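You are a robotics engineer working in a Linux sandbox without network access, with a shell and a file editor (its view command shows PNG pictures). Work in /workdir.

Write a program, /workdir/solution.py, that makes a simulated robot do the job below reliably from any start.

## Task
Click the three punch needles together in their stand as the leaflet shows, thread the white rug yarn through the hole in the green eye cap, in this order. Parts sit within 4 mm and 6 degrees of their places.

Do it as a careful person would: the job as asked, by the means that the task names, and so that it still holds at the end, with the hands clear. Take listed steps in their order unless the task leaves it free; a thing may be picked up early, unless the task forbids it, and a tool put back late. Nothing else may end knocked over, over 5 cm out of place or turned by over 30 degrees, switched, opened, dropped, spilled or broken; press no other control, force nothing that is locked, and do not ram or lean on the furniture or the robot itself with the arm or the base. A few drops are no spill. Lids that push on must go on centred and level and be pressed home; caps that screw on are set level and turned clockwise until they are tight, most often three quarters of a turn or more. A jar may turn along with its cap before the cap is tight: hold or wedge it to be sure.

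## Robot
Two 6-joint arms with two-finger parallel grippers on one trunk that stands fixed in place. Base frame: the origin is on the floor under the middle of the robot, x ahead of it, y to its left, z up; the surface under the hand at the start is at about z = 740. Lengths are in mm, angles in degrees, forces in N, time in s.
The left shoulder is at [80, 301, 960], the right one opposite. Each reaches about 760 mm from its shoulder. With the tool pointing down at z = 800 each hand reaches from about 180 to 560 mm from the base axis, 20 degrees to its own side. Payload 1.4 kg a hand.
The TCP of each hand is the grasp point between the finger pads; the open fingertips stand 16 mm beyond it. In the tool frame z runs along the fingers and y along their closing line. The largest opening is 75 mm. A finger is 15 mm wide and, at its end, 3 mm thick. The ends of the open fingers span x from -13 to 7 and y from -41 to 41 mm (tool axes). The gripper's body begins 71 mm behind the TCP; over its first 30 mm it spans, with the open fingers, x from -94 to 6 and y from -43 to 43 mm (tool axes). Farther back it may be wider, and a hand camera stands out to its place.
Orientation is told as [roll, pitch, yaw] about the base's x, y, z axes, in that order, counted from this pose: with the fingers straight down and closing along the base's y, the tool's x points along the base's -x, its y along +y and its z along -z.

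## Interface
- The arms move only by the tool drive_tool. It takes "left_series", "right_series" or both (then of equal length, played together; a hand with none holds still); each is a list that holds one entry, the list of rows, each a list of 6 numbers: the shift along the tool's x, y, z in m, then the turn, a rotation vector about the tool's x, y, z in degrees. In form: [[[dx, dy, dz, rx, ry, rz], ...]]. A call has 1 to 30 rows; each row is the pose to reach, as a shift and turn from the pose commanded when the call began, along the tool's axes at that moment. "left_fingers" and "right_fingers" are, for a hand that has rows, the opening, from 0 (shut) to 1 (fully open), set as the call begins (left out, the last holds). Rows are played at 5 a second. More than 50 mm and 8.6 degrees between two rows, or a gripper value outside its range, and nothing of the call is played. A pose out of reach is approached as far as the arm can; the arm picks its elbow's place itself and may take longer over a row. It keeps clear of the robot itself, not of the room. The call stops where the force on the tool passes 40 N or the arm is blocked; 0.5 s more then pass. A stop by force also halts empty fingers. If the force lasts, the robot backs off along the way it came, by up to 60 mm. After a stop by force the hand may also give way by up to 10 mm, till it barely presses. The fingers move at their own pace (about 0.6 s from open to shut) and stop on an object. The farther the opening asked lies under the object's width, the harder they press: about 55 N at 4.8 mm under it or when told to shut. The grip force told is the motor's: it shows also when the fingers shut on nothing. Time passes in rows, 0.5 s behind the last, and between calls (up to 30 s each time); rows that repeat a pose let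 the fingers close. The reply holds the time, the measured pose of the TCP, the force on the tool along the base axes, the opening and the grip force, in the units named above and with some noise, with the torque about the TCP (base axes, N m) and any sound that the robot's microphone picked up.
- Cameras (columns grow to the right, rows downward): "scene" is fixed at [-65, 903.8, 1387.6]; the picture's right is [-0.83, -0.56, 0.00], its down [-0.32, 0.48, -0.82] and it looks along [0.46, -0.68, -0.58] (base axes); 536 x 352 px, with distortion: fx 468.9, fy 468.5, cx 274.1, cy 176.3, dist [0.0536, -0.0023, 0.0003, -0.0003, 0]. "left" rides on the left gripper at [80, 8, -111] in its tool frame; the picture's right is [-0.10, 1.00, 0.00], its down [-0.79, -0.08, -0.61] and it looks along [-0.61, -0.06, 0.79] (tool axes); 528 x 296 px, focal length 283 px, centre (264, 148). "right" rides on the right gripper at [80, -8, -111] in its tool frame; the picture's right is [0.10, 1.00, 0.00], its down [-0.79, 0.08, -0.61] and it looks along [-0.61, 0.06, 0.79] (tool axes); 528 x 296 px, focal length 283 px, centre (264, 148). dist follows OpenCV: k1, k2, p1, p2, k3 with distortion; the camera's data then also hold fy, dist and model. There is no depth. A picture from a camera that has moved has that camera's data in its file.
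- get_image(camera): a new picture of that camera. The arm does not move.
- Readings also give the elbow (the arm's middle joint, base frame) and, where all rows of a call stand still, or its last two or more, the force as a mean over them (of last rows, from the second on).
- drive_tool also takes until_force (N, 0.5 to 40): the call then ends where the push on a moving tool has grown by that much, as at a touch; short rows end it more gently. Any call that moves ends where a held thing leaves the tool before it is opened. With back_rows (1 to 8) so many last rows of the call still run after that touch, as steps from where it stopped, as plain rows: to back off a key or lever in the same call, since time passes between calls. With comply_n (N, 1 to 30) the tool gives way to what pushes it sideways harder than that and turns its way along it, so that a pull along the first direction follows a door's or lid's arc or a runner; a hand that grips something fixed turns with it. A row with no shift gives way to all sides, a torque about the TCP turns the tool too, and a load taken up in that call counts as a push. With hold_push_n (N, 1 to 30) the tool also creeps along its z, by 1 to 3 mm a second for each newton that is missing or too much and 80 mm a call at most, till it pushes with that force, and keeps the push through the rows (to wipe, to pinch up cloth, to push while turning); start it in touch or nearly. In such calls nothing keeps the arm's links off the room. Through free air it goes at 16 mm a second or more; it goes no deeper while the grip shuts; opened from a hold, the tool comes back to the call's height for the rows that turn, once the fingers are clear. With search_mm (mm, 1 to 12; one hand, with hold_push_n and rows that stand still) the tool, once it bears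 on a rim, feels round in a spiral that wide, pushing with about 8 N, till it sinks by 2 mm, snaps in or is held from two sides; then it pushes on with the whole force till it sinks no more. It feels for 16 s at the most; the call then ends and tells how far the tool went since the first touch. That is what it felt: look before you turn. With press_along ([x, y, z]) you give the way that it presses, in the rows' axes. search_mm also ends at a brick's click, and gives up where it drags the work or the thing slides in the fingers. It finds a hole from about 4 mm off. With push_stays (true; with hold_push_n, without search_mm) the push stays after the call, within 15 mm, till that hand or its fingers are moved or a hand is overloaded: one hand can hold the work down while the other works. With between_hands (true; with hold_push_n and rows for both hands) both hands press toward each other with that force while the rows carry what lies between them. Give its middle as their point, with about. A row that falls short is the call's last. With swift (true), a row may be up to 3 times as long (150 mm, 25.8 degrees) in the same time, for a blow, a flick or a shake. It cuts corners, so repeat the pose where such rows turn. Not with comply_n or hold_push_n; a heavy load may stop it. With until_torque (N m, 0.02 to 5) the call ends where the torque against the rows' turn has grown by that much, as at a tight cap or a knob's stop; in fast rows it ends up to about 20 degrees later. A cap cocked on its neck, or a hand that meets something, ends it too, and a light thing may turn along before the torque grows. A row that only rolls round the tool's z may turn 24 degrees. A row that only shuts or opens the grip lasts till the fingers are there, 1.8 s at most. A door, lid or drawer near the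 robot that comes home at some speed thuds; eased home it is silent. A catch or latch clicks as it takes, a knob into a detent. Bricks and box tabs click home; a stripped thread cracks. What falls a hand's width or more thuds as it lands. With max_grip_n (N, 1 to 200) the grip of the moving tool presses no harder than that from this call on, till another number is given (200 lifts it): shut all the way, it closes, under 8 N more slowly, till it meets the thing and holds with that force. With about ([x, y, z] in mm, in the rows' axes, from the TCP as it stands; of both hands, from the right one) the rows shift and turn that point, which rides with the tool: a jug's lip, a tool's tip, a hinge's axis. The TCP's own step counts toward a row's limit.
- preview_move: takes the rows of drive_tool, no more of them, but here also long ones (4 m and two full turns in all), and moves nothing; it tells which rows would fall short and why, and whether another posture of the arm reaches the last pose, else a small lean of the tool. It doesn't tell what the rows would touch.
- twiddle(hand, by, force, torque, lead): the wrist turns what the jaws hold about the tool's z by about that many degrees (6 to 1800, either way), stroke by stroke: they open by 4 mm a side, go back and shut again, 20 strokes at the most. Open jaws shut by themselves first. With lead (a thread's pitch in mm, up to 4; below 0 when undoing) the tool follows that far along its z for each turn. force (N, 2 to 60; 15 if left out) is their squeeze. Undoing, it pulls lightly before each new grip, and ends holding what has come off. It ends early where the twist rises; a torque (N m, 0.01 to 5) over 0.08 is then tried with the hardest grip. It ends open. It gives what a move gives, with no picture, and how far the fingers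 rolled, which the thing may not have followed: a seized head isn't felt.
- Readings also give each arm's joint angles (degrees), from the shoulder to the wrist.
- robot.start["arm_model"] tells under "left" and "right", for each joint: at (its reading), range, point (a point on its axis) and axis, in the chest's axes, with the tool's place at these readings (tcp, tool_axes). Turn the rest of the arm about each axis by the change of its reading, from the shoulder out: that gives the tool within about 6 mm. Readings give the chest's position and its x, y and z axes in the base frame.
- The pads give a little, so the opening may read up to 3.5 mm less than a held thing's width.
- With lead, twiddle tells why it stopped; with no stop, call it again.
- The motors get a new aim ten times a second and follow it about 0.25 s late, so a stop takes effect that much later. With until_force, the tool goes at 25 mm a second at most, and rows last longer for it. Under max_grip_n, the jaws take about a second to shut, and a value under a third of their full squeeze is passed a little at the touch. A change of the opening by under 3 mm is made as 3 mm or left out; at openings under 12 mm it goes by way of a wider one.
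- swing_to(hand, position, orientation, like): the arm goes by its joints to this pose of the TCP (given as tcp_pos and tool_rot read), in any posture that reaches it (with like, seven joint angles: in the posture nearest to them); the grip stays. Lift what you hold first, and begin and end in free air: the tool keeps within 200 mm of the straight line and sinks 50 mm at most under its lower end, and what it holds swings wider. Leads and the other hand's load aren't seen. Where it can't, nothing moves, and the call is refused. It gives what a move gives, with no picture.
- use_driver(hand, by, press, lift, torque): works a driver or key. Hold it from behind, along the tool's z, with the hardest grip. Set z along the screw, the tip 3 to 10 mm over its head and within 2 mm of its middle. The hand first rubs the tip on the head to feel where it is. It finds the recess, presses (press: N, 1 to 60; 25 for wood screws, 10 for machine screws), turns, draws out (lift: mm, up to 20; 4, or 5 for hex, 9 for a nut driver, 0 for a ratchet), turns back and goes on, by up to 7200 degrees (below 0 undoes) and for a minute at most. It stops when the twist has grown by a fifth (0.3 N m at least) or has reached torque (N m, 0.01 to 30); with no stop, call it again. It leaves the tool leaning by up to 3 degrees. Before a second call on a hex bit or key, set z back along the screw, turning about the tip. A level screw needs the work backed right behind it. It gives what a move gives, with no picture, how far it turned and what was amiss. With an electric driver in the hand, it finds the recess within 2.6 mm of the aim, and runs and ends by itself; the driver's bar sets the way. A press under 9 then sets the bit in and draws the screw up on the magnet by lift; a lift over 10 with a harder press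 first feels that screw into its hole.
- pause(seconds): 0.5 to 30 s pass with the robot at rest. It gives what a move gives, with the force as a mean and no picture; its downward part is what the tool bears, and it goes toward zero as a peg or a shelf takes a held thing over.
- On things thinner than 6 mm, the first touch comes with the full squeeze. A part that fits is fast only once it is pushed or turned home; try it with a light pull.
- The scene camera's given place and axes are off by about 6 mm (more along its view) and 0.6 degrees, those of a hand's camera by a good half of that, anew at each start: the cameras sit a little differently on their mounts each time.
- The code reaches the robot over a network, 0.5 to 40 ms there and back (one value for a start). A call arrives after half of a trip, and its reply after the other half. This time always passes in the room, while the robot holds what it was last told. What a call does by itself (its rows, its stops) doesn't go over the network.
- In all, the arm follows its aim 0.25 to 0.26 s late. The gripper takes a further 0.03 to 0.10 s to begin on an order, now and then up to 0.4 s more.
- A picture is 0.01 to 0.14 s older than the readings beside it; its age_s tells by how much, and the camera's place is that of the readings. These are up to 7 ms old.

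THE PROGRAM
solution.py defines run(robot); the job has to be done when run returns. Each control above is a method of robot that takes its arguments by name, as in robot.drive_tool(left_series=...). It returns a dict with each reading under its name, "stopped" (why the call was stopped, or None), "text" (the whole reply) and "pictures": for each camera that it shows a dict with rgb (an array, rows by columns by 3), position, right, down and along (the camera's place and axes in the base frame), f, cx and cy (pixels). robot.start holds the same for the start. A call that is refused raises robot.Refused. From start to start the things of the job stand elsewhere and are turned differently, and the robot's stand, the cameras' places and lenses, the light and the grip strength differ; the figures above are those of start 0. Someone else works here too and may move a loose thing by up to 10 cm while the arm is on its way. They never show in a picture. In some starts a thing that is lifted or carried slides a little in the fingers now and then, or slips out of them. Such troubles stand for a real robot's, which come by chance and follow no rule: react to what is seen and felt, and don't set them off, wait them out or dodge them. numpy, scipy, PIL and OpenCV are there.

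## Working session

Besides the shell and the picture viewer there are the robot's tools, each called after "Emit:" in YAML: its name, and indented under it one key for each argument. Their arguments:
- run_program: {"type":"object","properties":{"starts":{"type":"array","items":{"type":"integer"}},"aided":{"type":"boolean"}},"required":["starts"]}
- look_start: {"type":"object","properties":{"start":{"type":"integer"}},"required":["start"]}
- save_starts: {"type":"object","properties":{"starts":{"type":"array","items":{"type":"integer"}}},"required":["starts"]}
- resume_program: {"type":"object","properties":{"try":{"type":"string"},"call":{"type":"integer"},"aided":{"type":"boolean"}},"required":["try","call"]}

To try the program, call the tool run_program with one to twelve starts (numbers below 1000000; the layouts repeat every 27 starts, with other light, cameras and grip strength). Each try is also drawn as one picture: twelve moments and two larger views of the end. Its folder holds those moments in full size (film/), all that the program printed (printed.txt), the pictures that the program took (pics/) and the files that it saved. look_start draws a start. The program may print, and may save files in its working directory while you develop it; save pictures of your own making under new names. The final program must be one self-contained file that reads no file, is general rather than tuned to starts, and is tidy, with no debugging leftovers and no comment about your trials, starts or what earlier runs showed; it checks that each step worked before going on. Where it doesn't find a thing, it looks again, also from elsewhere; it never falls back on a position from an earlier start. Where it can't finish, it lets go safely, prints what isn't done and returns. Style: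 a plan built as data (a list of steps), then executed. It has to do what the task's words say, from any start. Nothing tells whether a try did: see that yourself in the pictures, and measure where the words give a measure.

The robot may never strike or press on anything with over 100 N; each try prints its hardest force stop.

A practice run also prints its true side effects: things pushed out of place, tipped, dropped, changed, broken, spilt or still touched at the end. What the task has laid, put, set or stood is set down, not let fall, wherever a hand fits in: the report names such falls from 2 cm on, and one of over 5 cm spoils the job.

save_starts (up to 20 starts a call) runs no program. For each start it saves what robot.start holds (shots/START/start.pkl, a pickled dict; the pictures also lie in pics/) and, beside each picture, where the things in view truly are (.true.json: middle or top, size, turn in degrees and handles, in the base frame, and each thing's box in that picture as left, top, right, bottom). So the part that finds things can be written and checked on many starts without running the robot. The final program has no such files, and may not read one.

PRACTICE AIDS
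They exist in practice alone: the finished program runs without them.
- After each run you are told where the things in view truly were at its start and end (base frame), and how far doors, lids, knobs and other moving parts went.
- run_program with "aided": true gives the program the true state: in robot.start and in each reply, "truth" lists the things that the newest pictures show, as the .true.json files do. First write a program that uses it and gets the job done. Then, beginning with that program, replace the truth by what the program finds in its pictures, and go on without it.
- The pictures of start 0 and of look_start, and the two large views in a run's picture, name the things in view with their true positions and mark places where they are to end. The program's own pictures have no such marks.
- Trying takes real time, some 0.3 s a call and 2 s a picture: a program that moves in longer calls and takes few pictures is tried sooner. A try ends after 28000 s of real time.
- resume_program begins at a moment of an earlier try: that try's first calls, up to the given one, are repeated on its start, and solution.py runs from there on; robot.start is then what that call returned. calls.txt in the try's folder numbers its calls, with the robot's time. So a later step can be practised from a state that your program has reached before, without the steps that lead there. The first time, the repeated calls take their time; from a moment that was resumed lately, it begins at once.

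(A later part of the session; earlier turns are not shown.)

View /workdir/v/all0.png

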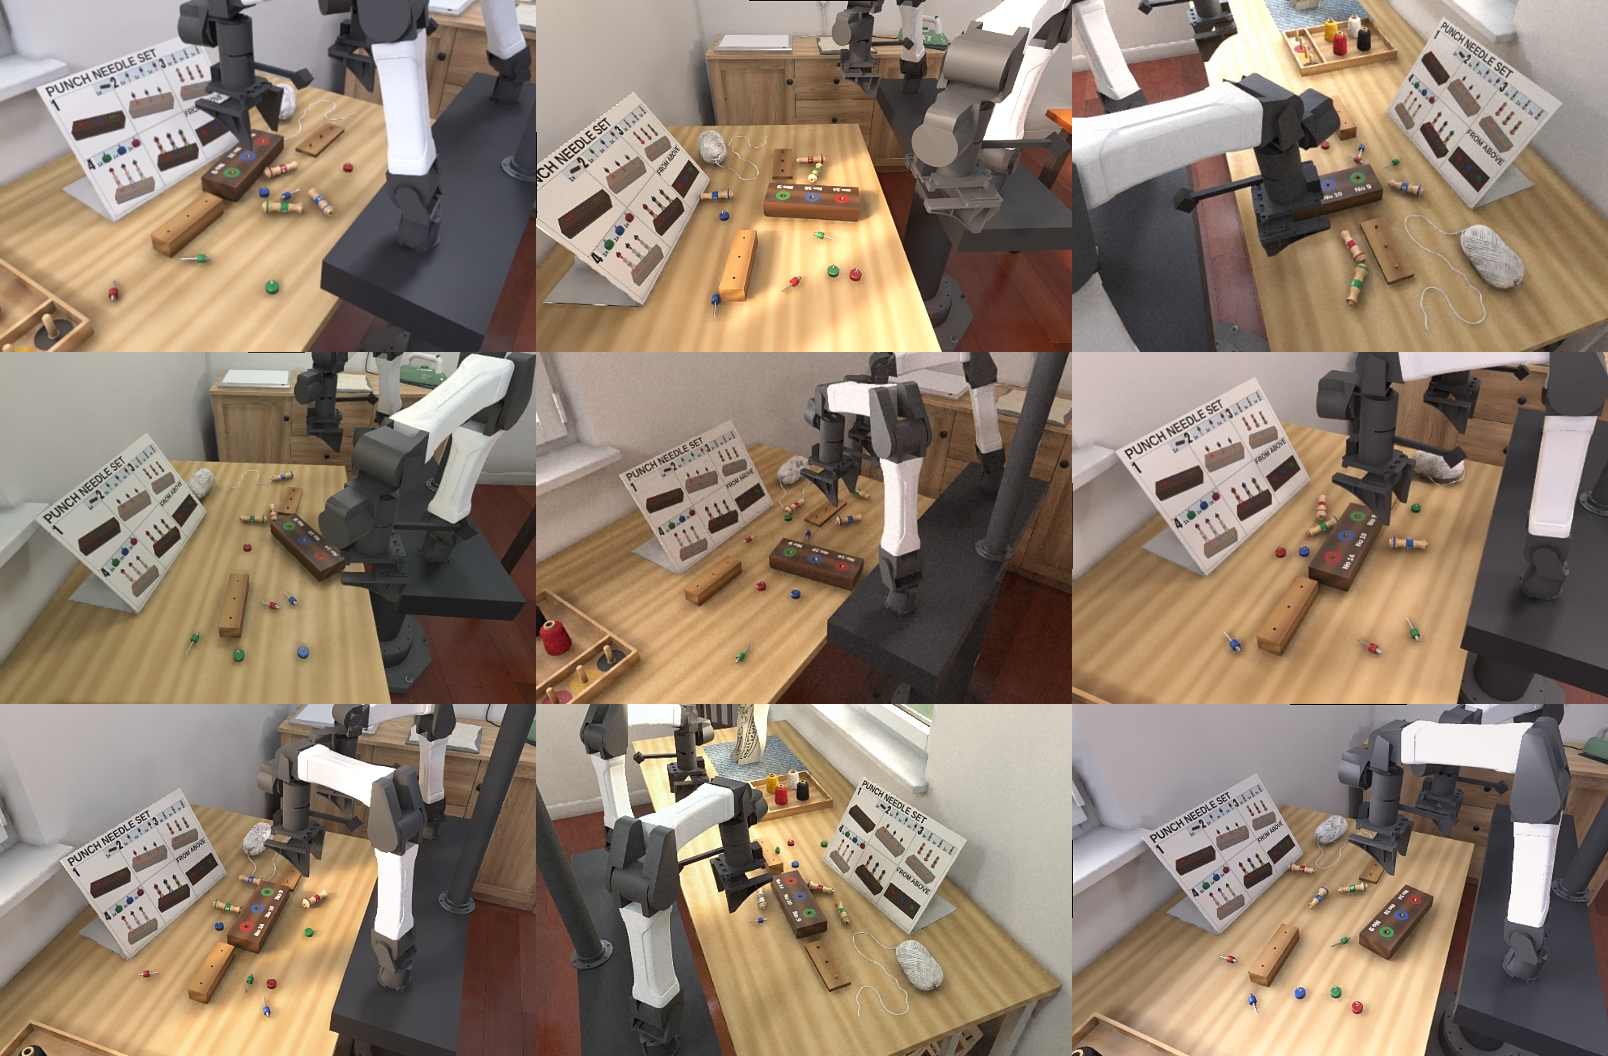

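View /workdir/v/all1.png

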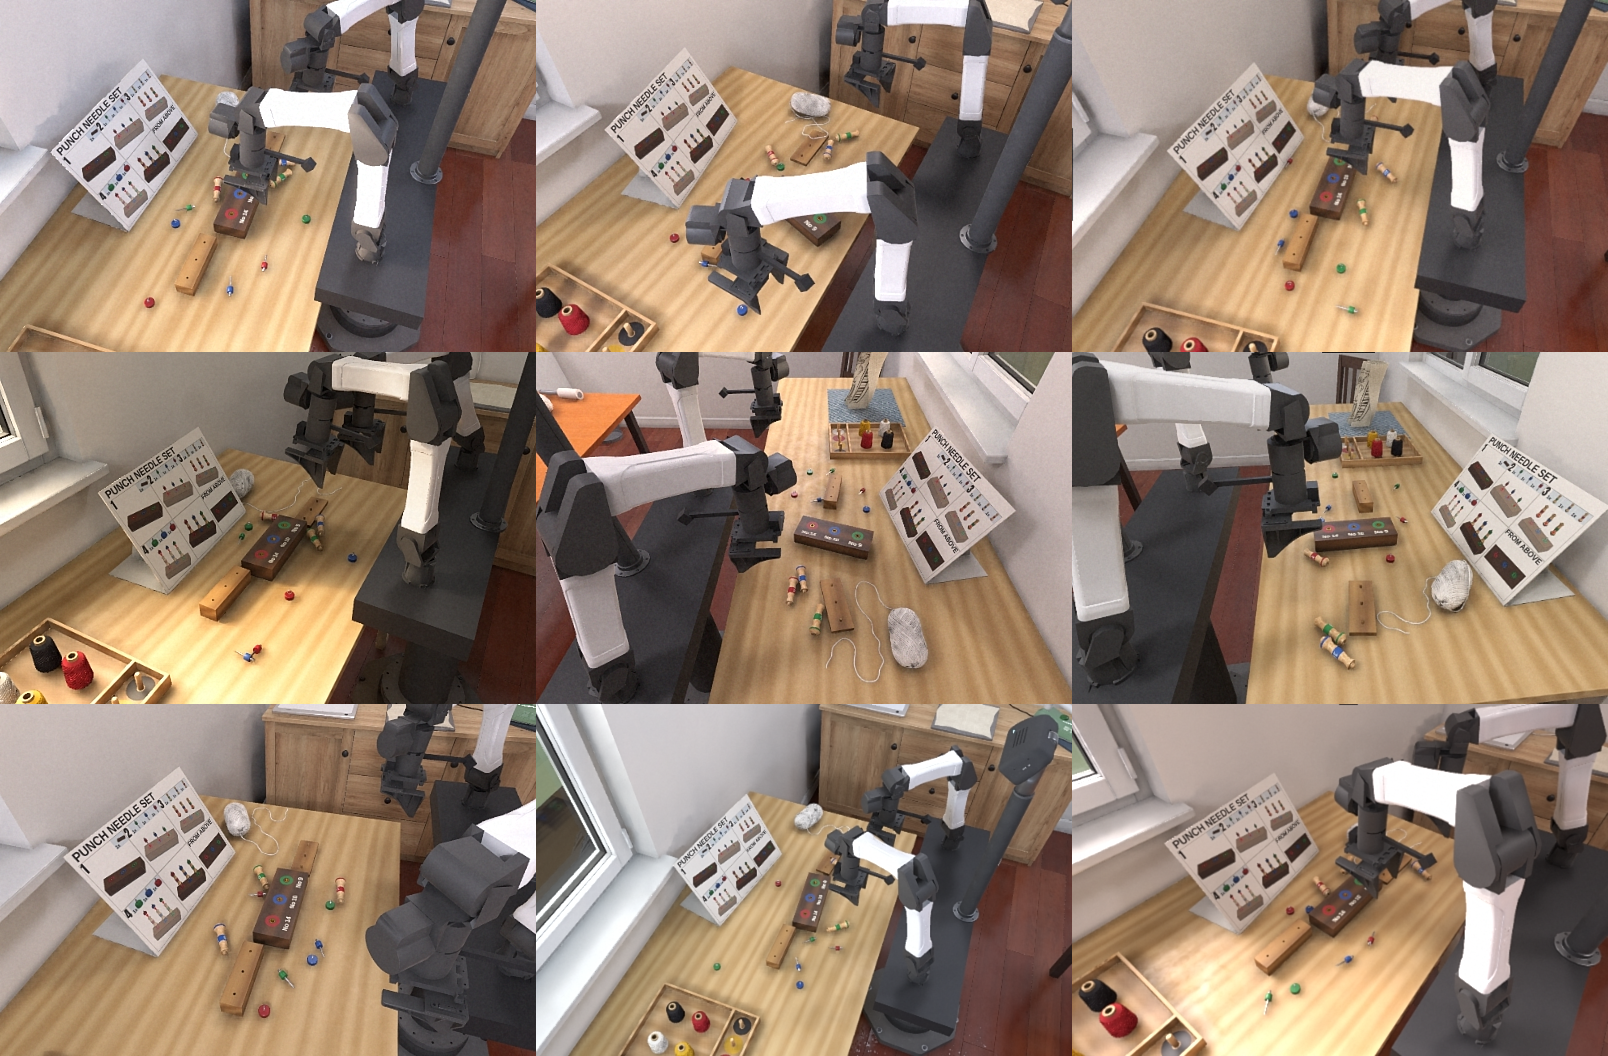

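View /workdir/v/all2.png

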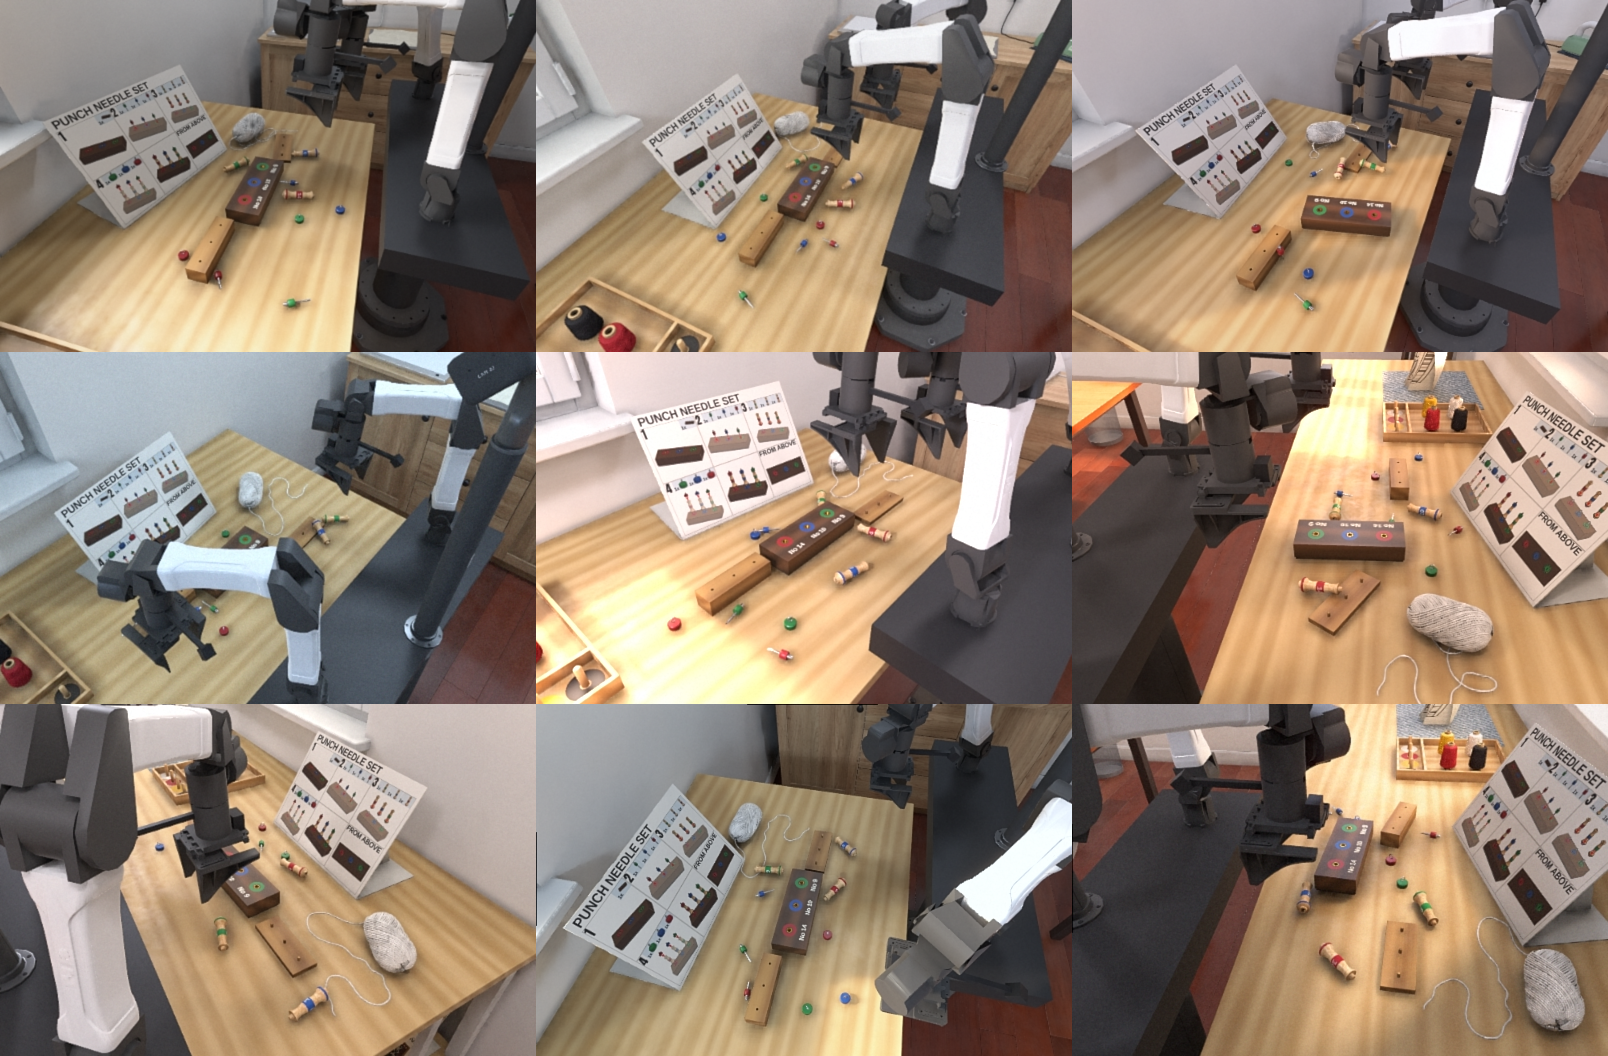

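```bash
cd /workdir; cat > truth.py <<'E'
import json,pickle,numpy as np
def truth(s):
    T={}
    for c in ['scene','left','right']:
        for t in json.load(open(f'/workdir/shots/{s}/pics/000_{c}.true.json'))['things']:
            T.setdefault(t['name'],t)
    return T
def start(s): return pickle.load(open(f'/workdir/shots/{s}/start.pkl','rb'))
E
python3 -c "
from truth import *
names=['needle stand']+[c+' '+k for k in ['needle point','needle handle','eye cap'] for c in ['red','blue','green']]
for s in range(27):
  T=truth(s)
  print('%2d'%s,' '.join(('%4d,%4d'%tuple(T[n]['centre'][:2])+('/%-4d'%T[n]['yaw'] if n=='needle stand' else ('^' if (T[n]['tilt']<45)!=('cap' in n) else ' ')) if n in T else '    --    ') for n in names))
print()
for s in range(27):
  T=truth(s); S=start(s)
  print('%2d'%s,' '.join((n[:6]+' %4d,%4d'%tuple(T[n]['centre'][:2])+'/%-4d'%T[n]['yaw'] if n in T else '    --    ') for n in ['point block','handle rest','needle leaflet','rug wool skein']), T['white rug yarn']['centre'] if 'white rug yarn' in T else '', S['chest position'], set(T)-set(names)-{'point block','handle rest','needle leaflet','rug wool skein','white rug yarn'})
"
```

```text
 0  514, 172/98    482, 600   371, 197   413, 464   436, 133   297, 190   354, 250   311,  30   423, 223   253, 440 
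 1  450, 218/-7    506, 464   653, 502   425, 331   442,  -5   707, 165   431,  66   371, 445   675, 244   417, 433 
 2  460,  79/-1    567, 187   594, 211   652, 135   463, -75   647,  43   438,-164   509, 267   447, 410   419, 291 
 3  359, 187/-53   449, 394   399, 370   611, 508   465,  24   444,-206   527,  60   530, 190   366, 513   504, 530 
 4  347, 202/12    581, 202   453,  92   317, 534   574,  -9   391, -45   446,-203   425, 343   334, 316   559,  50 
 5  446, 230/-90   316, 458   554, 544   253, 390   566, 115   324, 165   531, 188   586, 299   539, 276   344,  20 
 6  446, 130/-90   630, 407   323, 397   387, 350   324,  -2   533, -15   551, 122   336, 328   542, 196   303, 130 
 7  491,  80/-92   390, 322   364,  70   517, 316^  585, 125   403, 149   601,   1   595, 395   563, 275   699, 345 
 8  342, 175/76    695, 449   565, 529   459, 296   695,  63   585, 171   507,  90   353, 449   486, 466   411, 433 
 9  437, 170/-89   314, 345   378, 435   591, 242   526, 151   369,  -8   358,  50   554, 535   594, 297   246, 173 
10  422,  63/162      --      546, 327   499, 294   619,-101   467,-214   443,-306   682, 302   397, 391   568, -75 
11  446, 130/-90   622,  71   537, 379   312, 505   407,-173   305,  37   341, 208   470, 482   538, 261   356, 400 
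12  456, 236/-87   328, 576   346, 595   574, 233   537,  96   391,  71   377, 145   342, 381   254, 166   585, 168 
13  489, 185/-18   606, 441   434, 387   490, 568   364, -13   393,  27   437, -98   349, 422   614, 340   406, 567 
14  517, 127/1     686, 212   450, 301   721, 421   397,  50   424,-255   412,-199   605,  25   424, 234   504, 549 
15  546, 180/-90   628, 142   429, 278   489, 380   406,  74   665, 316   633,  77   516, 464   442, 315   426, 130 
16  494,  86/-84   350, 238   452, 345   448, 241   452,-236   451,-122   368, 153   655,  38   417, 415   712, 451 
17  496, 130/-90   369, 186   382, 289   457, 485   607, 122   391,-137   604, -10   616, 252   574, 213   430, 421 
18  496, 230/-90   487, 520   420, 160   311, 526   380, 212   405,   5   600, 129   592, 484   261, 232   358, 295 
19  446, 230/-90   309, 388   375, 431   431, 619   330, 245   329, 136   537, 119   357, 342   591, 492   560, 312 
20  398, 307/17    497, 487^  571, 163   392, 567   502, 118   401, -64   408,  69   613, 435   416, 500   681, 152 
21  506,  77/-87   566, 406   474, 267   451, 224   432,   0   370,-189   372,-272   371, 255   335,  -6   607,  -1 
22  469, 236/-90   293, 511   572, 268   424, 506   370, 111   322, 263   552,  92   491, 596   584, 307   327, 450 
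23  461, 169/-179  707, 236   433, 384   559, 271   410,  26   639, 307   420, 306   517, 484   649, 604   637,  97 
24  437, 133/-87   368, 210   429, 367^  568, 253   590, 115   390,-251   324, -10   622, 343   313, 398   604, 177 
25  496, 280/-90   573, 512   607, 235   607, 424   410, 188   402,  19   615, 157   406, 331   336, 487   421, 529 
26  373, 335/83    576, 456   329, 559   289, 546   384,  17   299, 187   549, 170   478, 337   388, 506   503, 255 

 0 point   481, 405/-90  handle  431, -50/-90  needle  709, 259/-94  rug wo  610,-134/-60  [523.0, -133.0, 743.0] [-0.1, 0.2, 960.1] set()
 1     --     handle  531,   0/-90      --         --     [657.0, -64.0, 742.0] [0.2, 0.1, 959.9] set()
 2 point   581, 355/-90  handle  531,-100/-90      --         --     [625.0, -180.0, 742.0] [-0.0, -0.0, 959.9] set()
 3 point   531, 405/-90  handle  408, -58/-99      --         --     [628.0, -162.0, 760.0] [-0.1, -0.2, 960.0] set()
 4 point   531, 405/-90  handle  481, -50/-90      --     rug wo  702,-175/-90  [608.0, -145.0, 742.0] [-0.1, 0.0, 960.1] set()
 5 point   481, 455/-90  handle  431,   0/-90      --     rug wo  335,-161/4    [427.0, -126.0, 745.0] [0.1, 0.0, 960.0] set()
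 6 point   481, 355/-90  handle  431,-100/-90      --     rug wo  590,-206/-95  [499.0, -168.0, 742.0] [-0.1, 0.1, 960.0] set()
 7 point   490, 338/-90  handle  481,-150/-90      --         --     [592.0, -223.0, 742.0] [0.2, 0.1, 959.9] set()
 8 point   588, 399/-88  handle  481, -50/-90      --         --     [612.0, -120.0, 742.0] [-0.1, -0.0, 960.0] set()
 9 point   481, 405/-90  handle  427, -60/-89      --     rug wo  617,-184/-65  [523.0, -139.0, 742.0] [-0.0, 0.0, 960.0] set()
10 point   553, 240/-86  handle  531,-200/-90      --     rug wo  620,-369/-167 [590.0, -313.0, 746.0] [-0.1, -0.1, 960.1] set()
11 point   481, 355/-90  handle  433, -98/-79  needle  735, 135/-97  rug wo  610,-241/-91  [516.0, -210.0, 742.0] [0.1, 0.0, 960.0] set()
12 point   481, 455/-90  handle  452,   5/-87  needle  723, 310/-87      --     [545.0, -72.0, 742.0] [-0.1, 0.2, 960.0] set()
13 point   495, 427/-100 handle  487, -48/-80      --     rug wo  654,-150/-92  [561.0, -117.0, 742.0] [0.1, -0.0, 960.0] set()
14 point   581, 355/-90  handle  495,-133/-98      --         --     [667.0, -137.0, 756.0] [-0.0, 0.2, 960.1] set()
15 point   581, 405/-90  handle  531, -50/-90      --         --     [692.0, -179.0, 742.0] [-0.0, -0.1, 960.1] set()
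16 point   531, 305/-90  handle  501,-158/-96      --         --     [579.0, -307.0, 755.0] [-0.0, 0.2, 960.0] set()
17 point   531, 355/-90  handle  481,-100/-90      --     rug wo  659,-185/-104 [573.0, -184.0, 742.0] [-0.1, 0.0, 960.0] set()
18 point   531, 455/-90  handle  488, -17/-78      --     rug wo  629, -71/-104 [583.0, -57.0, 744.0] [0.0, -0.1, 960.0] set()
19 point   481, 455/-90  handle  431,   0/-90  needle  722, 265/-89  rug wo  648, -67/-128 [539.0, -85.0, 742.0] [-0.1, 0.1, 960.1] set()
20 point   531, 505/-90  handle  474,  23/-92      --     rug wo  623, -24/-141 [588.0, -42.0, 744.0] [0.1, 0.1, 960.0] set()
21 point   531, 305/-90  handle  414,-151/-88      --         --     [568.0, -219.0, 742.0] [-0.0, 0.1, 959.9] set()
22 point   481, 455/-90  handle  431,   0/-90      --     rug wo  646,-143/-88  [551.0, -116.0, 742.0] [-0.0, 0.1, 959.9] set()
23 point   581, 455/-90  handle  462,   5/-122     --     rug wo  648, -60/-24  [622.0, -133.0, 743.0] [0.1, -0.1, 960.1] set()
24 point   429, 366/-100 handle  431,-100/-90      --     rug wo  613,-219/-113 [528.0, -188.0, 742.0] [0.2, 0.1, 960.0] set()
25 point   531, 505/-90  handle  481,  50/-90      --         --     [645.0, 44.0, 742.0] [-0.1, -0.2, 960.1] set()
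26 point   498, 481/-108 handle  495,  49/-94      --         --     [649.0, 24.0, 742.0] [0.2, 0.1, 959.9] set()
```

```bash
cd /workdir; cat > kin0.py <<'E'
from truth import *
from scipy.spatial.transform import Rotation as Rot
def fk(m,q):
    R=np.eye(3);p=np.zeros(3);pts=[];axs=[]
    for j in range(7):
        a=np.array(m['axis'][j]);c=np.array(m['point'][j])
        pts.append(R@c+p);axs.append(R@a)
        if not a.any(): continue
        Rj=Rot.from_rotvec(a/np.linalg.norm(a)*np.radians(q[j]-m['at'][j])).as_matrix()
        p=R@(c-Rj@c)+p;R=R@Rj
    return R@np.array(m['tcp'])+p,R@np.array(m['tool_axes']).T,np.array(pts),np.array(axs)
np.set_printoptions(precision=3,suppress=True)
for s in [0,1,5]:
  for h in ['left','right']:
    r=fk(start(s)['arm_model'][h],[0,0,0,90,90,90,0]);print(s,h,r[0],r[1].ravel());
    if s==0: print(r[2],r[3])
for s in range(27):
    S=start(s); out=[]
    for h in ['left','right']:
        R=Rot.from_euler('xyz',S[h+'_tool_rot'],degrees=True).as_matrix()@np.diag([-1,1,-1]); P=S['pictures'][h]
        out+= [R.T@(P['position']-S[h+'_tcp_pos']),R.T@P['along'],P['f'],P['cx'],P['rgb'].shape[:2],'dist' in P]
    P=S['pictures']['scene']
    print(s,*out[:6],out[8],P['position'],P['f'],P['rgb'].shape[:2],S['left_tcp_pos'],S['right_tcp_pos'])
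E
python3 kin0.py
```

```text
0 left [281.037 299.949  83.671] [-1.  0. -0.  0.  1. -0.  0. -0. -1.]
[[ 60.    300.    -40.9  ]
 [ 79.956 300.011  -0.   ]
 [ 79.956 300.011  -0.   ]
 [ 80.042 300.004 263.992]
 [325.007 299.983 323.989]
 [364.532 299.937 249.988]
 [325.031 299.994 214.67 ]] [[ 0.  0. -1.]
 [ 0.  1.  0.]
 [ 0.  0.  0.]
 [ 0.  1. -0.]
 [ 0.  1.  0.]
 [ 1. -0. -0.]
 [ 0.  0.  1.]]
0 right [ 280.942 -299.969   83.642] [-1.  0.  0. -0.  1.  0. -0. -0. -1.]
[[  60.    -300.     -40.9  ]
 [  80.012 -299.943    0.   ]
 [  80.012 -299.943    0.   ]
 [  79.982 -299.977  264.026]
 [ 325.014 -299.974  324.032]
 [ 364.485 -300.046  250.031]
 [ 324.959 -299.981  214.718]] [[ 0.  0.  1.]
 [-0.  1.  0.]
 [ 0.  0.  0.]
 [-0.  1.  0.]
 [-0.  1. -0.]
 [-1. -0.  0.]
 [ 0.  0. -1.]]
1 left [280.992 300.041  83.717] [-1.  0.  0.  0.  1.  0. -0.  0. -1.]
1 right [ 281.006 -299.969   83.713] [-1.  0. -0.  0.  1. -0.  0. -0. -1.]
5 left [280.933 300.005  83.675] [-1. -0. -0. -0.  1. -0.  0. -0. -1.]
5 right [ 280.975 -300.039   83.664] [-1. -0. -0.  0.  1. -0.  0. -0. -1.]
0 [  80.964    8.214 -111.506] [-0.609 -0.058  0.791] 282.7 264.0 (296, 528) False 282.7 [ -65.   903.8 1387.6] 468.9 (352, 536) [350.4, 327.1, 974.8] [272.5, 4.4, 977.1]
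1 [  80.79     7.504 -111.483] [-0.61  -0.059  0.79 ] 282.7 264.0 (296, 528) False 282.7 [ 493.3  937.7 1345. ] 351.7 (352, 536) [209.9, 515.9, 975.1] [271.4, -21.4, 976.5]
2 [  79.97     7.94  -111.268] [-0.609 -0.058  0.791] 282.7 264.0 (296, 528) False 282.7 [ 280.3 -544.6 1503.7] 408.8 (352, 536) [263.6, 465.0, 974.2] [293.5, -149.6, 976.5]
3 [  80.626    7.15  -111.416] [-0.607 -0.06   0.792] 282.7 264.0 (296, 528) False 282.7 [ 404.8  906.9 1425.3] 336.8 (352, 536) [223.2, 502.4, 974.6] [271.8, -45.0, 976.0]
4 [  80.305    8.454 -111.676] [-0.608 -0.06   0.792] 282.7 264.0 (296, 528) False 282.7 [-201.9 1008.6 1579.7] 468.9 (352, 536) [301.0, 150.1, 975.2] [319.8, -105.1, 975.7]
5 [  80.815    8.733 -111.416] [-0.61  -0.061  0.79 ] 282.7 264.0 (296, 528) False 282.7 [ 185.2  909.8 1444.9] 435.5 (352, 536) [327.3, 322.8, 974.7] [268.3, -48.9, 974.8]
6 [  81.232    7.445 -111.428] [-0.609 -0.059  0.791] 282.7 264.0 (296, 528) False 282.7 [  60.8 1015.  1680. ] 468.9 (352, 536) [284.5, 176.2, 1030.8] [257.3, -90.3, 1028.4]
7 [  80.74     7.896 -111.182] [-0.609 -0.059  0.791] 282.7 264.0 (296, 528) False 282.7 [ 120.6 -871.6 1693.2] 468.9 (352, 536) [249.0, 475.2, 972.8] [257.1, -90.5, 1007.5]
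8 [  80.245    8.392 -111.915] [-0.61  -0.061  0.79 ] 282.7 264.0 (296, 528) False 282.7 [ 213.2  844.6 1445.2] 349.9 (352, 536) [348.4, 235.8, 1004.5] [272.2, -13.6, 976.1]
9 [  80.619    7.335 -111.307] [-0.61 -0.06  0.79] 282.7 264.0 (296, 528) False 282.7 [ 106.3  963.9 1833.3] 468.9 (352, 536) [323.7, 273.7, 974.0] [268.6, -57.8, 973.7]
10 [  80.339    8.526 -111.432] [-0.61  -0.058  0.79 ] 282.7 264.0 (296, 528) False 282.7 [   7.6  790.9 1785.5] 461.3 (352, 536) [284.5, 424.6, 974.0] [318.8, -232.9, 1009.8]
11 [  80.358    7.352 -111.377] [-0.609 -0.06   0.791] 282.7 264.0 (296, 528) False 282.7 [ 196.3  976.8 1765.2] 435.3 (352, 536) [337.5, 208.5, 974.7] [319.1, -100.2, 974.5]
12 [  81.109    7.684 -111.691] [-0.609 -0.059  0.791] 282.7 264.0 (296, 528) False 282.7 [ -32.5 1157.9 1558.7] 468.9 (352, 536) [320.8, 230.1, 1017.7] [272.6, -12.3, 975.7]
13 [  80.457    8.494 -111.59 ] [-0.608 -0.059  0.792] 282.7 264.0 (296, 528) False 282.7 [ 427.3 -506.  1502.5] 315.2 (352, 536) [224.9, 505.4, 973.3] [267.9, -62.0, 975.4]
14 [  80.232    7.151 -111.615] [-0.609 -0.059  0.791] 282.7 264.0 (296, 528) False 282.7 [ 386.1 -668.2 1370.8] 336.0 (352, 536) [246.1, 472.8, 996.6] [309.4, -139.2, 979.8]
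15 [  80.262    7.511 -110.667] [-0.61 -0.06  0.79] 282.7 264.0 (296, 528) False 282.7 [ 401.4  813.9 1463.2] 364.7 (352, 536) [231.0, 496.1, 972.6] [267.6, -60.6, 974.6]
16 [  79.58     7.598 -111.695] [-0.609 -0.058  0.791] 282.7 264.0 (296, 528) False 282.7 [ 153.8 1081.8 2222.9] 468.9 (352, 536) [305.4, 136.1, 975.2] [254.7, -100.7, 1020.4]
17 [  80.736    8.303 -111.451] [-0.609 -0.058  0.791] 282.7 264.0 (296, 528) False 282.7 [  85.1  668.8 1496.9] 332.6 (352, 536) [345.8, 190.6, 974.8] [316.4, -105.4, 974.9]
18 [  80.262    7.714 -111.336] [-0.609 -0.059  0.791] 282.7 264.0 (296, 528) False 282.7 [ 251.4  891.4 1372.1] 329.5 (352, 536) [313.6, 236.2, 1030.7] [270.5, -34.4, 975.7]
19 [  80.948    7.53  -111.492] [-0.608 -0.06   0.791] 282.7 264.0 (296, 528) False 282.7 [ 150.6  900.1 1472.1] 322.0 (352, 536) [315.3, 241.6, 973.9] [271.8, -16.1, 975.8]
20 [  80.14     7.327 -111.533] [-0.61 -0.06  0.79] 282.7 264.0 (296, 528) False 282.7 [ 179.3  854.3 1428.6] 316.8 (352, 536) [316.5, 239.7, 975.2] [319.9, -100.0, 975.3]
21 [  79.869    8.063 -111.376] [-0.609 -0.059  0.791] 282.7 264.0 (296, 528) False 282.7 [-137.1  676.5 1845.8] 468.9 (352, 536) [283.7, 435.9, 1000.3] [281.0, -179.7, 1024.6]
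22 [  80.126    7.909 -111.368] [-0.61  -0.059  0.79 ] 282.7 264.0 (296, 528) False 282.7 [ -52.9  816.9 1362.8] 411.6 (352, 536) [315.7, 241.6, 1015.1] [274.1, 4.5, 976.0]
23 [  80.257    7.624 -111.315] [-0.608 -0.06   0.791] 282.7 264.0 (296, 528) False 282.7 [ 494.4 -566.2 1353.8] 420.5 (352, 536) [327.5, 271.2, 1005.9] [269.4, -54.7, 975.5]
24 [  80.931    7.888 -111.255] [-0.61  -0.059  0.79 ] 282.7 264.0 (296, 528) False 282.7 [ 131.  -574.  1390.5] 388.3 (352, 536) [251.9, 473.7, 972.2] [264.6, -72.8, 974.7]
25 [  80.159    8.251 -111.252] [-0.608 -0.06   0.792] 282.7 264.0 (296, 528) False 282.7 [ 368.5  738.7 1616.5] 352.4 (352, 536) [197.4, 517.2, 973.3] [273.5, -3.0, 975.3]
26 [  80.871    8.417 -111.553] [-0.609 -0.059  0.791] 282.7 264.0 (296, 528) False 282.7 [ 447.  -496.8 1361.3] 437.2 (352, 536) [255.4, 298.7, 974.3] [274.6, 19.1, 975.8]
```

```bash
cd /workdir; cat > kin.py <<'E'
import numpy as np
from scipy.spatial.transform import Rotation as Rot
R0=np.diag([-1.,1,-1])
SIDE={'left':1,'right':-1}
def rx(a): c,s=np.cos(np.radians(a)),np.sin(np.radians(a)); return np.array([[1,0,0],[0,c,-s],[0,s,c]])
def ry(a): c,s=np.cos(np.radians(a)),np.sin(np.radians(a)); return np.array([[c,0,s],[0,1,0],[-s,0,c]])
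def rz(a): c,s=np.cos(np.radians(a)),np.sin(np.radians(a)); return np.array([[c,-s,0],[s,c,0],[0,0,1]])
def rpy2R(r): return rz(r[2])@ry(r[1])@rx(r[0])@R0
def R2rpy(R): return Rot.from_matrix(R@R0).as_euler('xyz',degrees=True)
LO=np.array([-148,-88,2,-88,2,-118.]);HI=np.array([173,118,175,88,178,118.])
def fk(h,q):
    s=SIDE[h];A=rz(-s*q[0]);S=q[1]+q[2]+q[3]-180
    j4=np.array([20,0,0])+ry(q[1])@[0,0,264]+ry(q[1]+q[2]-90)@[245,0,60]
    W=np.array([60,300*s,960])+A@(j4+ry(S)@[0,0,-74])
    R=A@ry(S)@rx(s*(q[4]-90))@rz(s*q[5])@R0
    return W+R@[44,0,166.3],R
def ik(h,p,R):
    s=SIDE[h];W=np.array(p)-R@[44,0,166.3]-[60,300*s,960]
    az=np.degrees(np.arctan2(W[1],W[0]));M=rz(-az)@R@R0
    S,b,r=Rot.from_matrix(M).as_euler('YXZ',degrees=True)
    j=np.array([np.hypot(W[0],W[1])-20,0,W[2]])+ry(S)@[0,0,74]
    d=np.hypot(j[0],j[2]);L=np.hypot(245,60)
    c=(d*d-264**2-L*L)/(2*264*L)
    if abs(c)>1: return None
    e=np.arccos(c);q2=np.degrees(np.arctan2(j[0],j[2])-np.arctan2(L*np.sin(e),264+L*np.cos(e)))
    q3=np.degrees(e+np.arctan2(60,245))
    return np.array([-s*az,q2,q3,S+180-q2-q3,90+s*b,s*r])
if __name__=='__main__':
    from truth import *
    np.set_printoptions(precision=2,suppress=True)
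    for k in range(3):
        S=start(k)
        for h in SIDE:
            q=np.delete(S[h+'_joint angles'],2);p,R=fk(h,q);print(p-S[h+'_tcp_pos'],R2rpy(R)-S[h+'_tool_rot'],ik(h,p,R)-q)
E
python3 kin.py
cat > solution.py <<'E'
import numpy as np, os, sys
print(os.getcwd(), os.listdir('.'), __file__ if '__file__' in globals() else None)
sys.path.insert(0,'/workdir')
from kin import *
def run(robot):
    def look(h,target,dist,pitch,yaw,gap=None):
        R=rpy2R([0,-pitch,yaw])
        d=R@np.array([-np.sin(np.radians(27)),0,np.cos(np.radians(27))])
        cam=np.array(target)-dist*d
        p=cam-R@[80,8*SIDE[h],-111]
        print('want',p.round(1),R2rpy(R).round(1),ik(h,p,R))
        try:
            r=robot.swing_to(hand=h,position=[float(x) for x in p],orientation=[float(x) for x in R2rpy(R)])
        except robot.Refused as e:
            print('refused',e);return
        print(r['text'] if look.n==0 else (r[h+'_tcp_pos'],r[h+'_tool_rot'],r[h+'_joint angles'],r[h+'_ft_force'],r['time'],r['stopped'])); look.n+=1
        r=robot.get_image(camera=h)
        if look.n==1: print(r['text'],r.keys())
    look.n=0
    look('left',[720,360,900],290,45,0)
    look('left',[720,160,900],290,45,-10)
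    look('left',[690,160,820],220,35,-10)
    look('left',[690,260,820],220,35,0)
    look('left',[690,380,820],220,35,0)
    look('left',[505,242,786],170,0,0)
    look('left',[413,464,748],165,0,0)
    look('left',[253,440,753],165,0,20)
    look('left',[253,440,753],165,0,-30)
    look('left',[253,440,753],165,0,80)
    look('left',[354,250,753],180,0,0)
    look('left',[297,190,753],180,0,-32)
    look('left',[350,350,900],180,0,0)
    look('right',[440,-240,741],190,0,0)
    look('right',[311,30,753],165,0,30)
    look('right',[431,-50,753],190,0,30)
E
```

```text
[-0.1   0.4   0.07] [ 0.09 -0.04 -0.  ] [ 0. -0.  0. -0.  0.  0.]
[0.31 0.43 0.02] [ 0.01 -0.01  0.  ] [ 0. -0.  0.  0.  0.  0.]
[-0.16  0.42  0.19] [0.06 0.02 0.01] [ 0.  0. -0.  0.  0. -0.]
[ 0.12 -0.26 -0.01] [-0.05  0.03  0.  ] [ 0. -0.  0. -0.  0. -0.]
[-0.25  0.28 -0.29] [-0.01  0.07  0.1 ] [-0. -0.  0.  0.  0. -0.]
[0.41 0.52 0.39] [ 0.02 -0.02  0.1 ] [-0. -0. -0.  0.  0.  0.]
```

Emit:
run_program:
  starts: [0]

```text
start 0: the program ran to its end; ended at 17 s after 32 calls; force stops 1, the hardest at 40 N; side effects: none; picture: runs/004_start0/film.png
truly, at the start (base frame, mm): needle stand middle [514.0, 172.0, 763.0], turned 98.0 degrees; red needle point middle [482.0, 600.0, 748.0], turned 48.0 degrees; blue needle point middle [371.0, 197.0, 748.0], turned 162.0 degrees; green needle point middle [413.0, 464.0, 748.0], turned -56.0 degrees; red needle handle middle [436.0, 133.0, 753.0], turned -32.0 degrees; red eye cap middle [311.0, 30.0, 753.0], turned -177.0 degrees; blue needle handle middle [297.0, 190.0, 753.0], turned -122.0 degrees; blue eye cap middle [423.0, 223.0, 753.0], turned -4.0 degrees; green needle handle middle [354.0, 250.0, 753.0], turned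 129.0 degrees; green eye cap middle [253.0, 440.0, 753.0], turned 20.0 degrees; white rug yarn middle [523.0, -133.0, 743.0]; point block middle [481.0, 405.0, 760.0], turned -90.0 degrees; handle rest middle [431.0, -50.0, 750.0], turned -90.0 degrees; needle leaflet middle [709.0, 259.0, 873.0], turned -94.0 degrees; rug wool skein middle [610.0, -134.0, 775.0], turned -60.0 degrees
truly, at the end (base frame, mm): needle stand middle [514.0, 172.0, 763.0], turned 98.0 degrees; red needle point middle [482.0, 600.0, 748.0], turned 48.0 degrees; blue needle point middle [371.0, 197.0, 748.0], turned 162.0 degrees; green needle point middle [413.0, 464.0, 748.0], turned -56.0 degrees; red needle handle middle [436.0, 133.0, 753.0], turned -32.0 degrees; red eye cap middle [311.0, 30.0, 753.0], turned -177.0 degrees; blue needle handle middle [297.0, 190.0, 753.0], turned -122.0 degrees; blue eye cap middle [423.0, 223.0, 753.0], turned -4.0 degrees; green needle handle middle [354.0, 250.0, 753.0], turned 129.0 degrees; green eye cap middle [253.0, 440.0, 753.0], turned 20.0 degrees; white rug yarn middle [523.0, -133.0, 743.0]; handle rest middle [431.0, -50.0, 750.0], turned -90.0 degrees; rug wool skein middle [610.0, -134.0, 775.0], turned -60.0 degrees; point block middle [471.0, 423.0, 760.0], turned -87.0 degrees; needle leaflet middle [709.0, 259.0, 873.0], turned -94.0 degrees
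 0.0, 52.8, 68.5, 89.2, 7.3], [1.1, 0.0, 0.0], 5.7, None)
want [418.1 456.  784. ] [0. 0. 0.] [-21.20482535  45.80373395  86.29296393  47.90330212  90.
 -21.20482535]
([454.3, 420.0, 798.7], [-1.7, -2.5, 0.3], [-16.2, 47.4, 0.0, 79.3, 51.4, 87.7, -15.8], [-5.0, -1.9, 1.1], 7.0, 'stopped (left hand): the force on the tool passed its limit at 40 N (the readings are from after the stop); the commanded pose is now the measured one')
want [260.5 434.2 789. ] [ 0.  0. 20.] [-31.68157443  19.31776467 129.91387427  30.76836106  90.
 -11.68157443]
([260.4, 432.4, 787.9], [-0.5, 0.9, 19.0], [-31.4, 20.1, 0.0, 129.3, 31.5, 89.6, -12.4], [3.5, 0.9, -1.7], 8.3, None)
want [253.4 430.5 789. ] [  0.   0. -30.] [-25.11555928  14.41442557 136.98187385  28.60370058  90.
 -55.11555928]
([251.7, 429.3, 787.6], [-1.1, 0.4, -29.3], [-25.3, 15.3, 0.0, 136.3, 29.5, 89.7, -54.6], [2.2, 1.8, -1.0], 9.3, None)
want [261.8 443.6 789. ] [ 0.  0. 80.] [-41.75870056  18.72286589 130.79887759  30.47825652  90.
  38.24129944]
([263.3, 443.1, 789.2], [-0.6, -0.4, 79.4], [-41.5, 18.3, 0.0, 131.2, 29.8, 89.8, 37.8], [0.1, -1.8, 1.0], 10.6, None)
want [352.3 242.  802.4] [0. 0. 0.] [  9.78578156  27.08912114 113.82997677  39.08090209  90.
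   9.78578156]
([353.5, 240.1, 803.5], [-0.8, -0.7, 0.3], [9.7, 26.5, 0.0, 114.3, 38.3, 89.4, 10.0], [-1.9, 0.2, -0.9], 11.9, None)
want [291.3 184.1 802.4] [  0.   0. -32.] [ 27.39195537  20.31603382 124.26788233  35.41608386  90.
  -4.60804463]
([288.8, 183.2, 801.0], [-0.7, 0.6, -31.4], [27.3, 20.8, 0.0, 124.2, 35.7, 89.4, -4.1], [4.0, -2.5, -1.9], 12.8, None)
want [348.3 342.  949.4] [0. 0. 0.] [-7.20391345 14.04613496 95.728156   70.22570903 90.         -7.20391345]
([348.0, 341.9, 942.7], [-0.1, 0.4, 0.0], [-7.2, 14.6, 0.0, 96.7, 69.2, 90.0, -7.2], [0.1, -0.3, -2.6], 14.0, None)
want [ 433.7 -232.   799.3] [0. 0. 0.] [ 9.24551416 42.58227301 88.24969225 49.16803474 90.          9.24551416]
([440.6, -233.1, 807.4], [0.2, -1.7, -0.8], [8.9, 41.5, 0.0, 87.9, 48.9, 90.0, 9.7], [0.9, -0.1, 1.9], 15.2, None)
want [311.4  39.5 789. ] [ 0.  0. 30.] [51.30779436 52.16491425 73.13807285 54.6970129  90.         21.30779436]
([310.7, 42.8, 791.8], [0.5, -1.0, 30.5], [51.6, 51.2, 0.0, 74.1, 53.5, 89.9, 21.1], [-5.2, -6.6, 1.5], 16.4, None)
want [421.6 -46.2 811.3] [ 0.  0. 30.] [34.60724938 56.23403773 60.15374965 63.61221262 90.          4.60724938]
([425.3, -48.2, 815.0], [0.2, -1.1, 29.1], [34.1, 55.1, 0.0, 61.2, 62.6, 89.9, 5.0], [-6.2, -5.7, 0.1], 17.3, None)
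```

```bash
cd /workdir; ls runs/004_start0 runs/004_start0/pics; head -c 2500 runs/004_start0/printed.txt; head -5 runs/004_start0/calls.txt
cat > mont.py <<'E'
import sys
from PIL import Image,ImageDraw
def mont(files,out,cols=3,scale=1.0,crop=None):
    ims=[Image.open(f).convert('RGB') for f in files]
    if crop: ims=[i.crop(crop) for i in ims]
    ims=[i.resize((int(i.width*scale),int(i.height*scale)),Image.LANCZOS) for i in ims]
    w=max(i.width for i in ims);h=max(i.height for i in ims)
    W=Image.new('RGB',(w*cols,h*((len(ims)+cols-1)//cols)))
    for k,i in enumerate(ims):
        ImageDraw.Draw(i).text((2,2),files[k].split('/')[-1][:-4],fill=(255,0,255))
        W.paste(i,((k%cols)*w,(k//cols)*h))
    W.save(out)
if __name__=='__main__':
    mont(sys.argv[4:],sys.argv[1],int(sys.argv[2]),float(sys.argv[3]))
E
python3 mont.py v/m.png 3 1 runs/004_start0/pics/0*[0-9]_left.png  runs/004_start0/pics/0*_right.png
```

```text
runs/004_start0:
calls.txt
film
film.png
pics
printed.txt
solution.py

runs/004_start0/pics:
000_left.json
000_left.png
000_right.json
000_right.png
000_scene.json
000_scene.png
002_left.json
002_left.png
004_left.json
004_left.png
006_left.json
006_left.png
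008_left.json
008_left.png
010_left.json
010_left.png
013_left.json
013_left.png
015_left.json
015_left.png
017_left.json
017_left.png
019_left.json
019_left.png
021_left.json
021_left.png
024_left.json
024_left.png
026_left.json
026_left.png
028_left.json
028_left.png
030_right.json
030_right.png
032_right.json
032_right.png
035_right.json
035_right.png
/workdir/runs/004_start0 ['.link', 'solution.py', 'printed.txt', 'pics'] solution.py
want [579.3 352.  967.7] [  0. -45.   0.] [-6.85156703 25.40155491 85.09037493 24.71339016 85.16099831 -4.85635269]
time: 1.1
left_tcp_pos: [576.3, 350.6, 970.9]
left_tool_rot: [0.4, -44.8, -0.4]
left_ft_force: [-7.2, -0.6, -1.3]
left_ft_torque: [0.01, 0.09, 0.0]
left_finger_gap: 74.9
left_grasp_force: 0.0
left_joint angles: [-6.6, 24.7, 0.0, 85.3, 25.4, 85.5, -5.0]
left_elbow: [190.0, 315.0, 1200.0]
right_tcp_pos: [272.7, 4.5, 977.1]
right_tool_rot: [1.0, -0.2, 0.3]
right_ft_force: [-0.5, -1.3, -0.2]
right_ft_torque: [0.04, 0.01, 0.0]
right_finger_gap: 74.9
right_grasp_force: 0.1
right_joint angles: [49.7, 28.0, 0.0, 70.2, 80.9, 89.5, 49.4]
right_elbow: [153.0, -190.0, 1193.0]
chest position: [-0.1, 0.2, 960.1]
chest axes: [[1.0, 0.0, 0.0], [0.0, 1.0, 0.0], [0.0, 0.0, 1.0]]
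taken dict_keys(['stopped', 'text', 'taken', 'pictures'])
want [580.  176.6 967.7] [ -0. -45. -10.] [14.0005239  28.20579438 80.98345508 25.88063874 92.82764736  2.83109717]
([578.4, 171.4, 970.3], [-0.1, -45.5, -11.0], [14.5, 27.7, 0.0, 81.4, 25.5, 92.4, 2.4], [-7.6, 1.4, -2.2], 2.0, None)
want [624.5 163.4 878.2] [  0. -35. -10.] [14.00969838 51.98412952 56.83039897 36.25141912 92.29860823  3.28631667]
([625.3, 160.7, 880.5], [0.0, -35.6, -10.6], [14.2, 51.6, 0.0, 57.3, 35.6, 92.1, 3.0], [-7.9, 2.0, -0.5], 3.0, None)
want [625.  252.  878.2] [  0. -35.   0.] [ 5.4231375  47.93036053 64.14501528 33.0452998  93.10746458  4.44673854]
([622.7, 253.0, 866.4], [0.0, -33.3, -0.5], [5.2, 49.5, 0.0, 63.4, 33.9, 92.6, 4.0], [11.6, -1.2, 0.8], 3.9, None)
want [625.  372.  878.2] [  0. -35.   0.] [-8.10459624 48.76837605 62.62003255 33.88134539 85.36181698 -6.65346281]
([622.4, 379.2, 872.5], [0.1, -34.4, 1.1], [-8.8, 49.2, 0.0, 63.0, 33.7, 85.7, -6.4], [0.9, 0.4, -0.6], 4.7, None)
want [507.8 234.  826.5] [0. 0. 0.] [ 7.6431452  58.78709457 51.81319129 69.39971414 90.          7.6431452 ]
([508.1, 227.9, 829.3], [-0.9, -0.8, -0.9], [8.2, 57.9, 0.0, 52.8, 68.5, 89.2, 7.3], [1.1, 0.0, 0.0], 5.7, None)
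want [418.1 456.  784. ] [0. 0. 0.] [-21.20482535  45.80373395  86.29296393  47.90330212  90.
 -21.20482535]
([454.3, 420.0, 798.7], [-1.7, -2.5, 0.3], [-16.2, 47.4, 0.0, 79.3, 51.4, 87.7, -15.8], [-5.0, -1.9, 1.1], 7.0, 'stopped (left hand): the force on the tool passed its limit at 40 N (the readings are from after the stop); the commanded pose is now the measured one')
want [260.5 434.2 789. ] [ 0.  0. 20.] [-31.1 1.1 s swing_to
2 1.1 s get_image
3 2.0 s swing_to
4 2.0 s get_image
5 3.0 s swing_to
```

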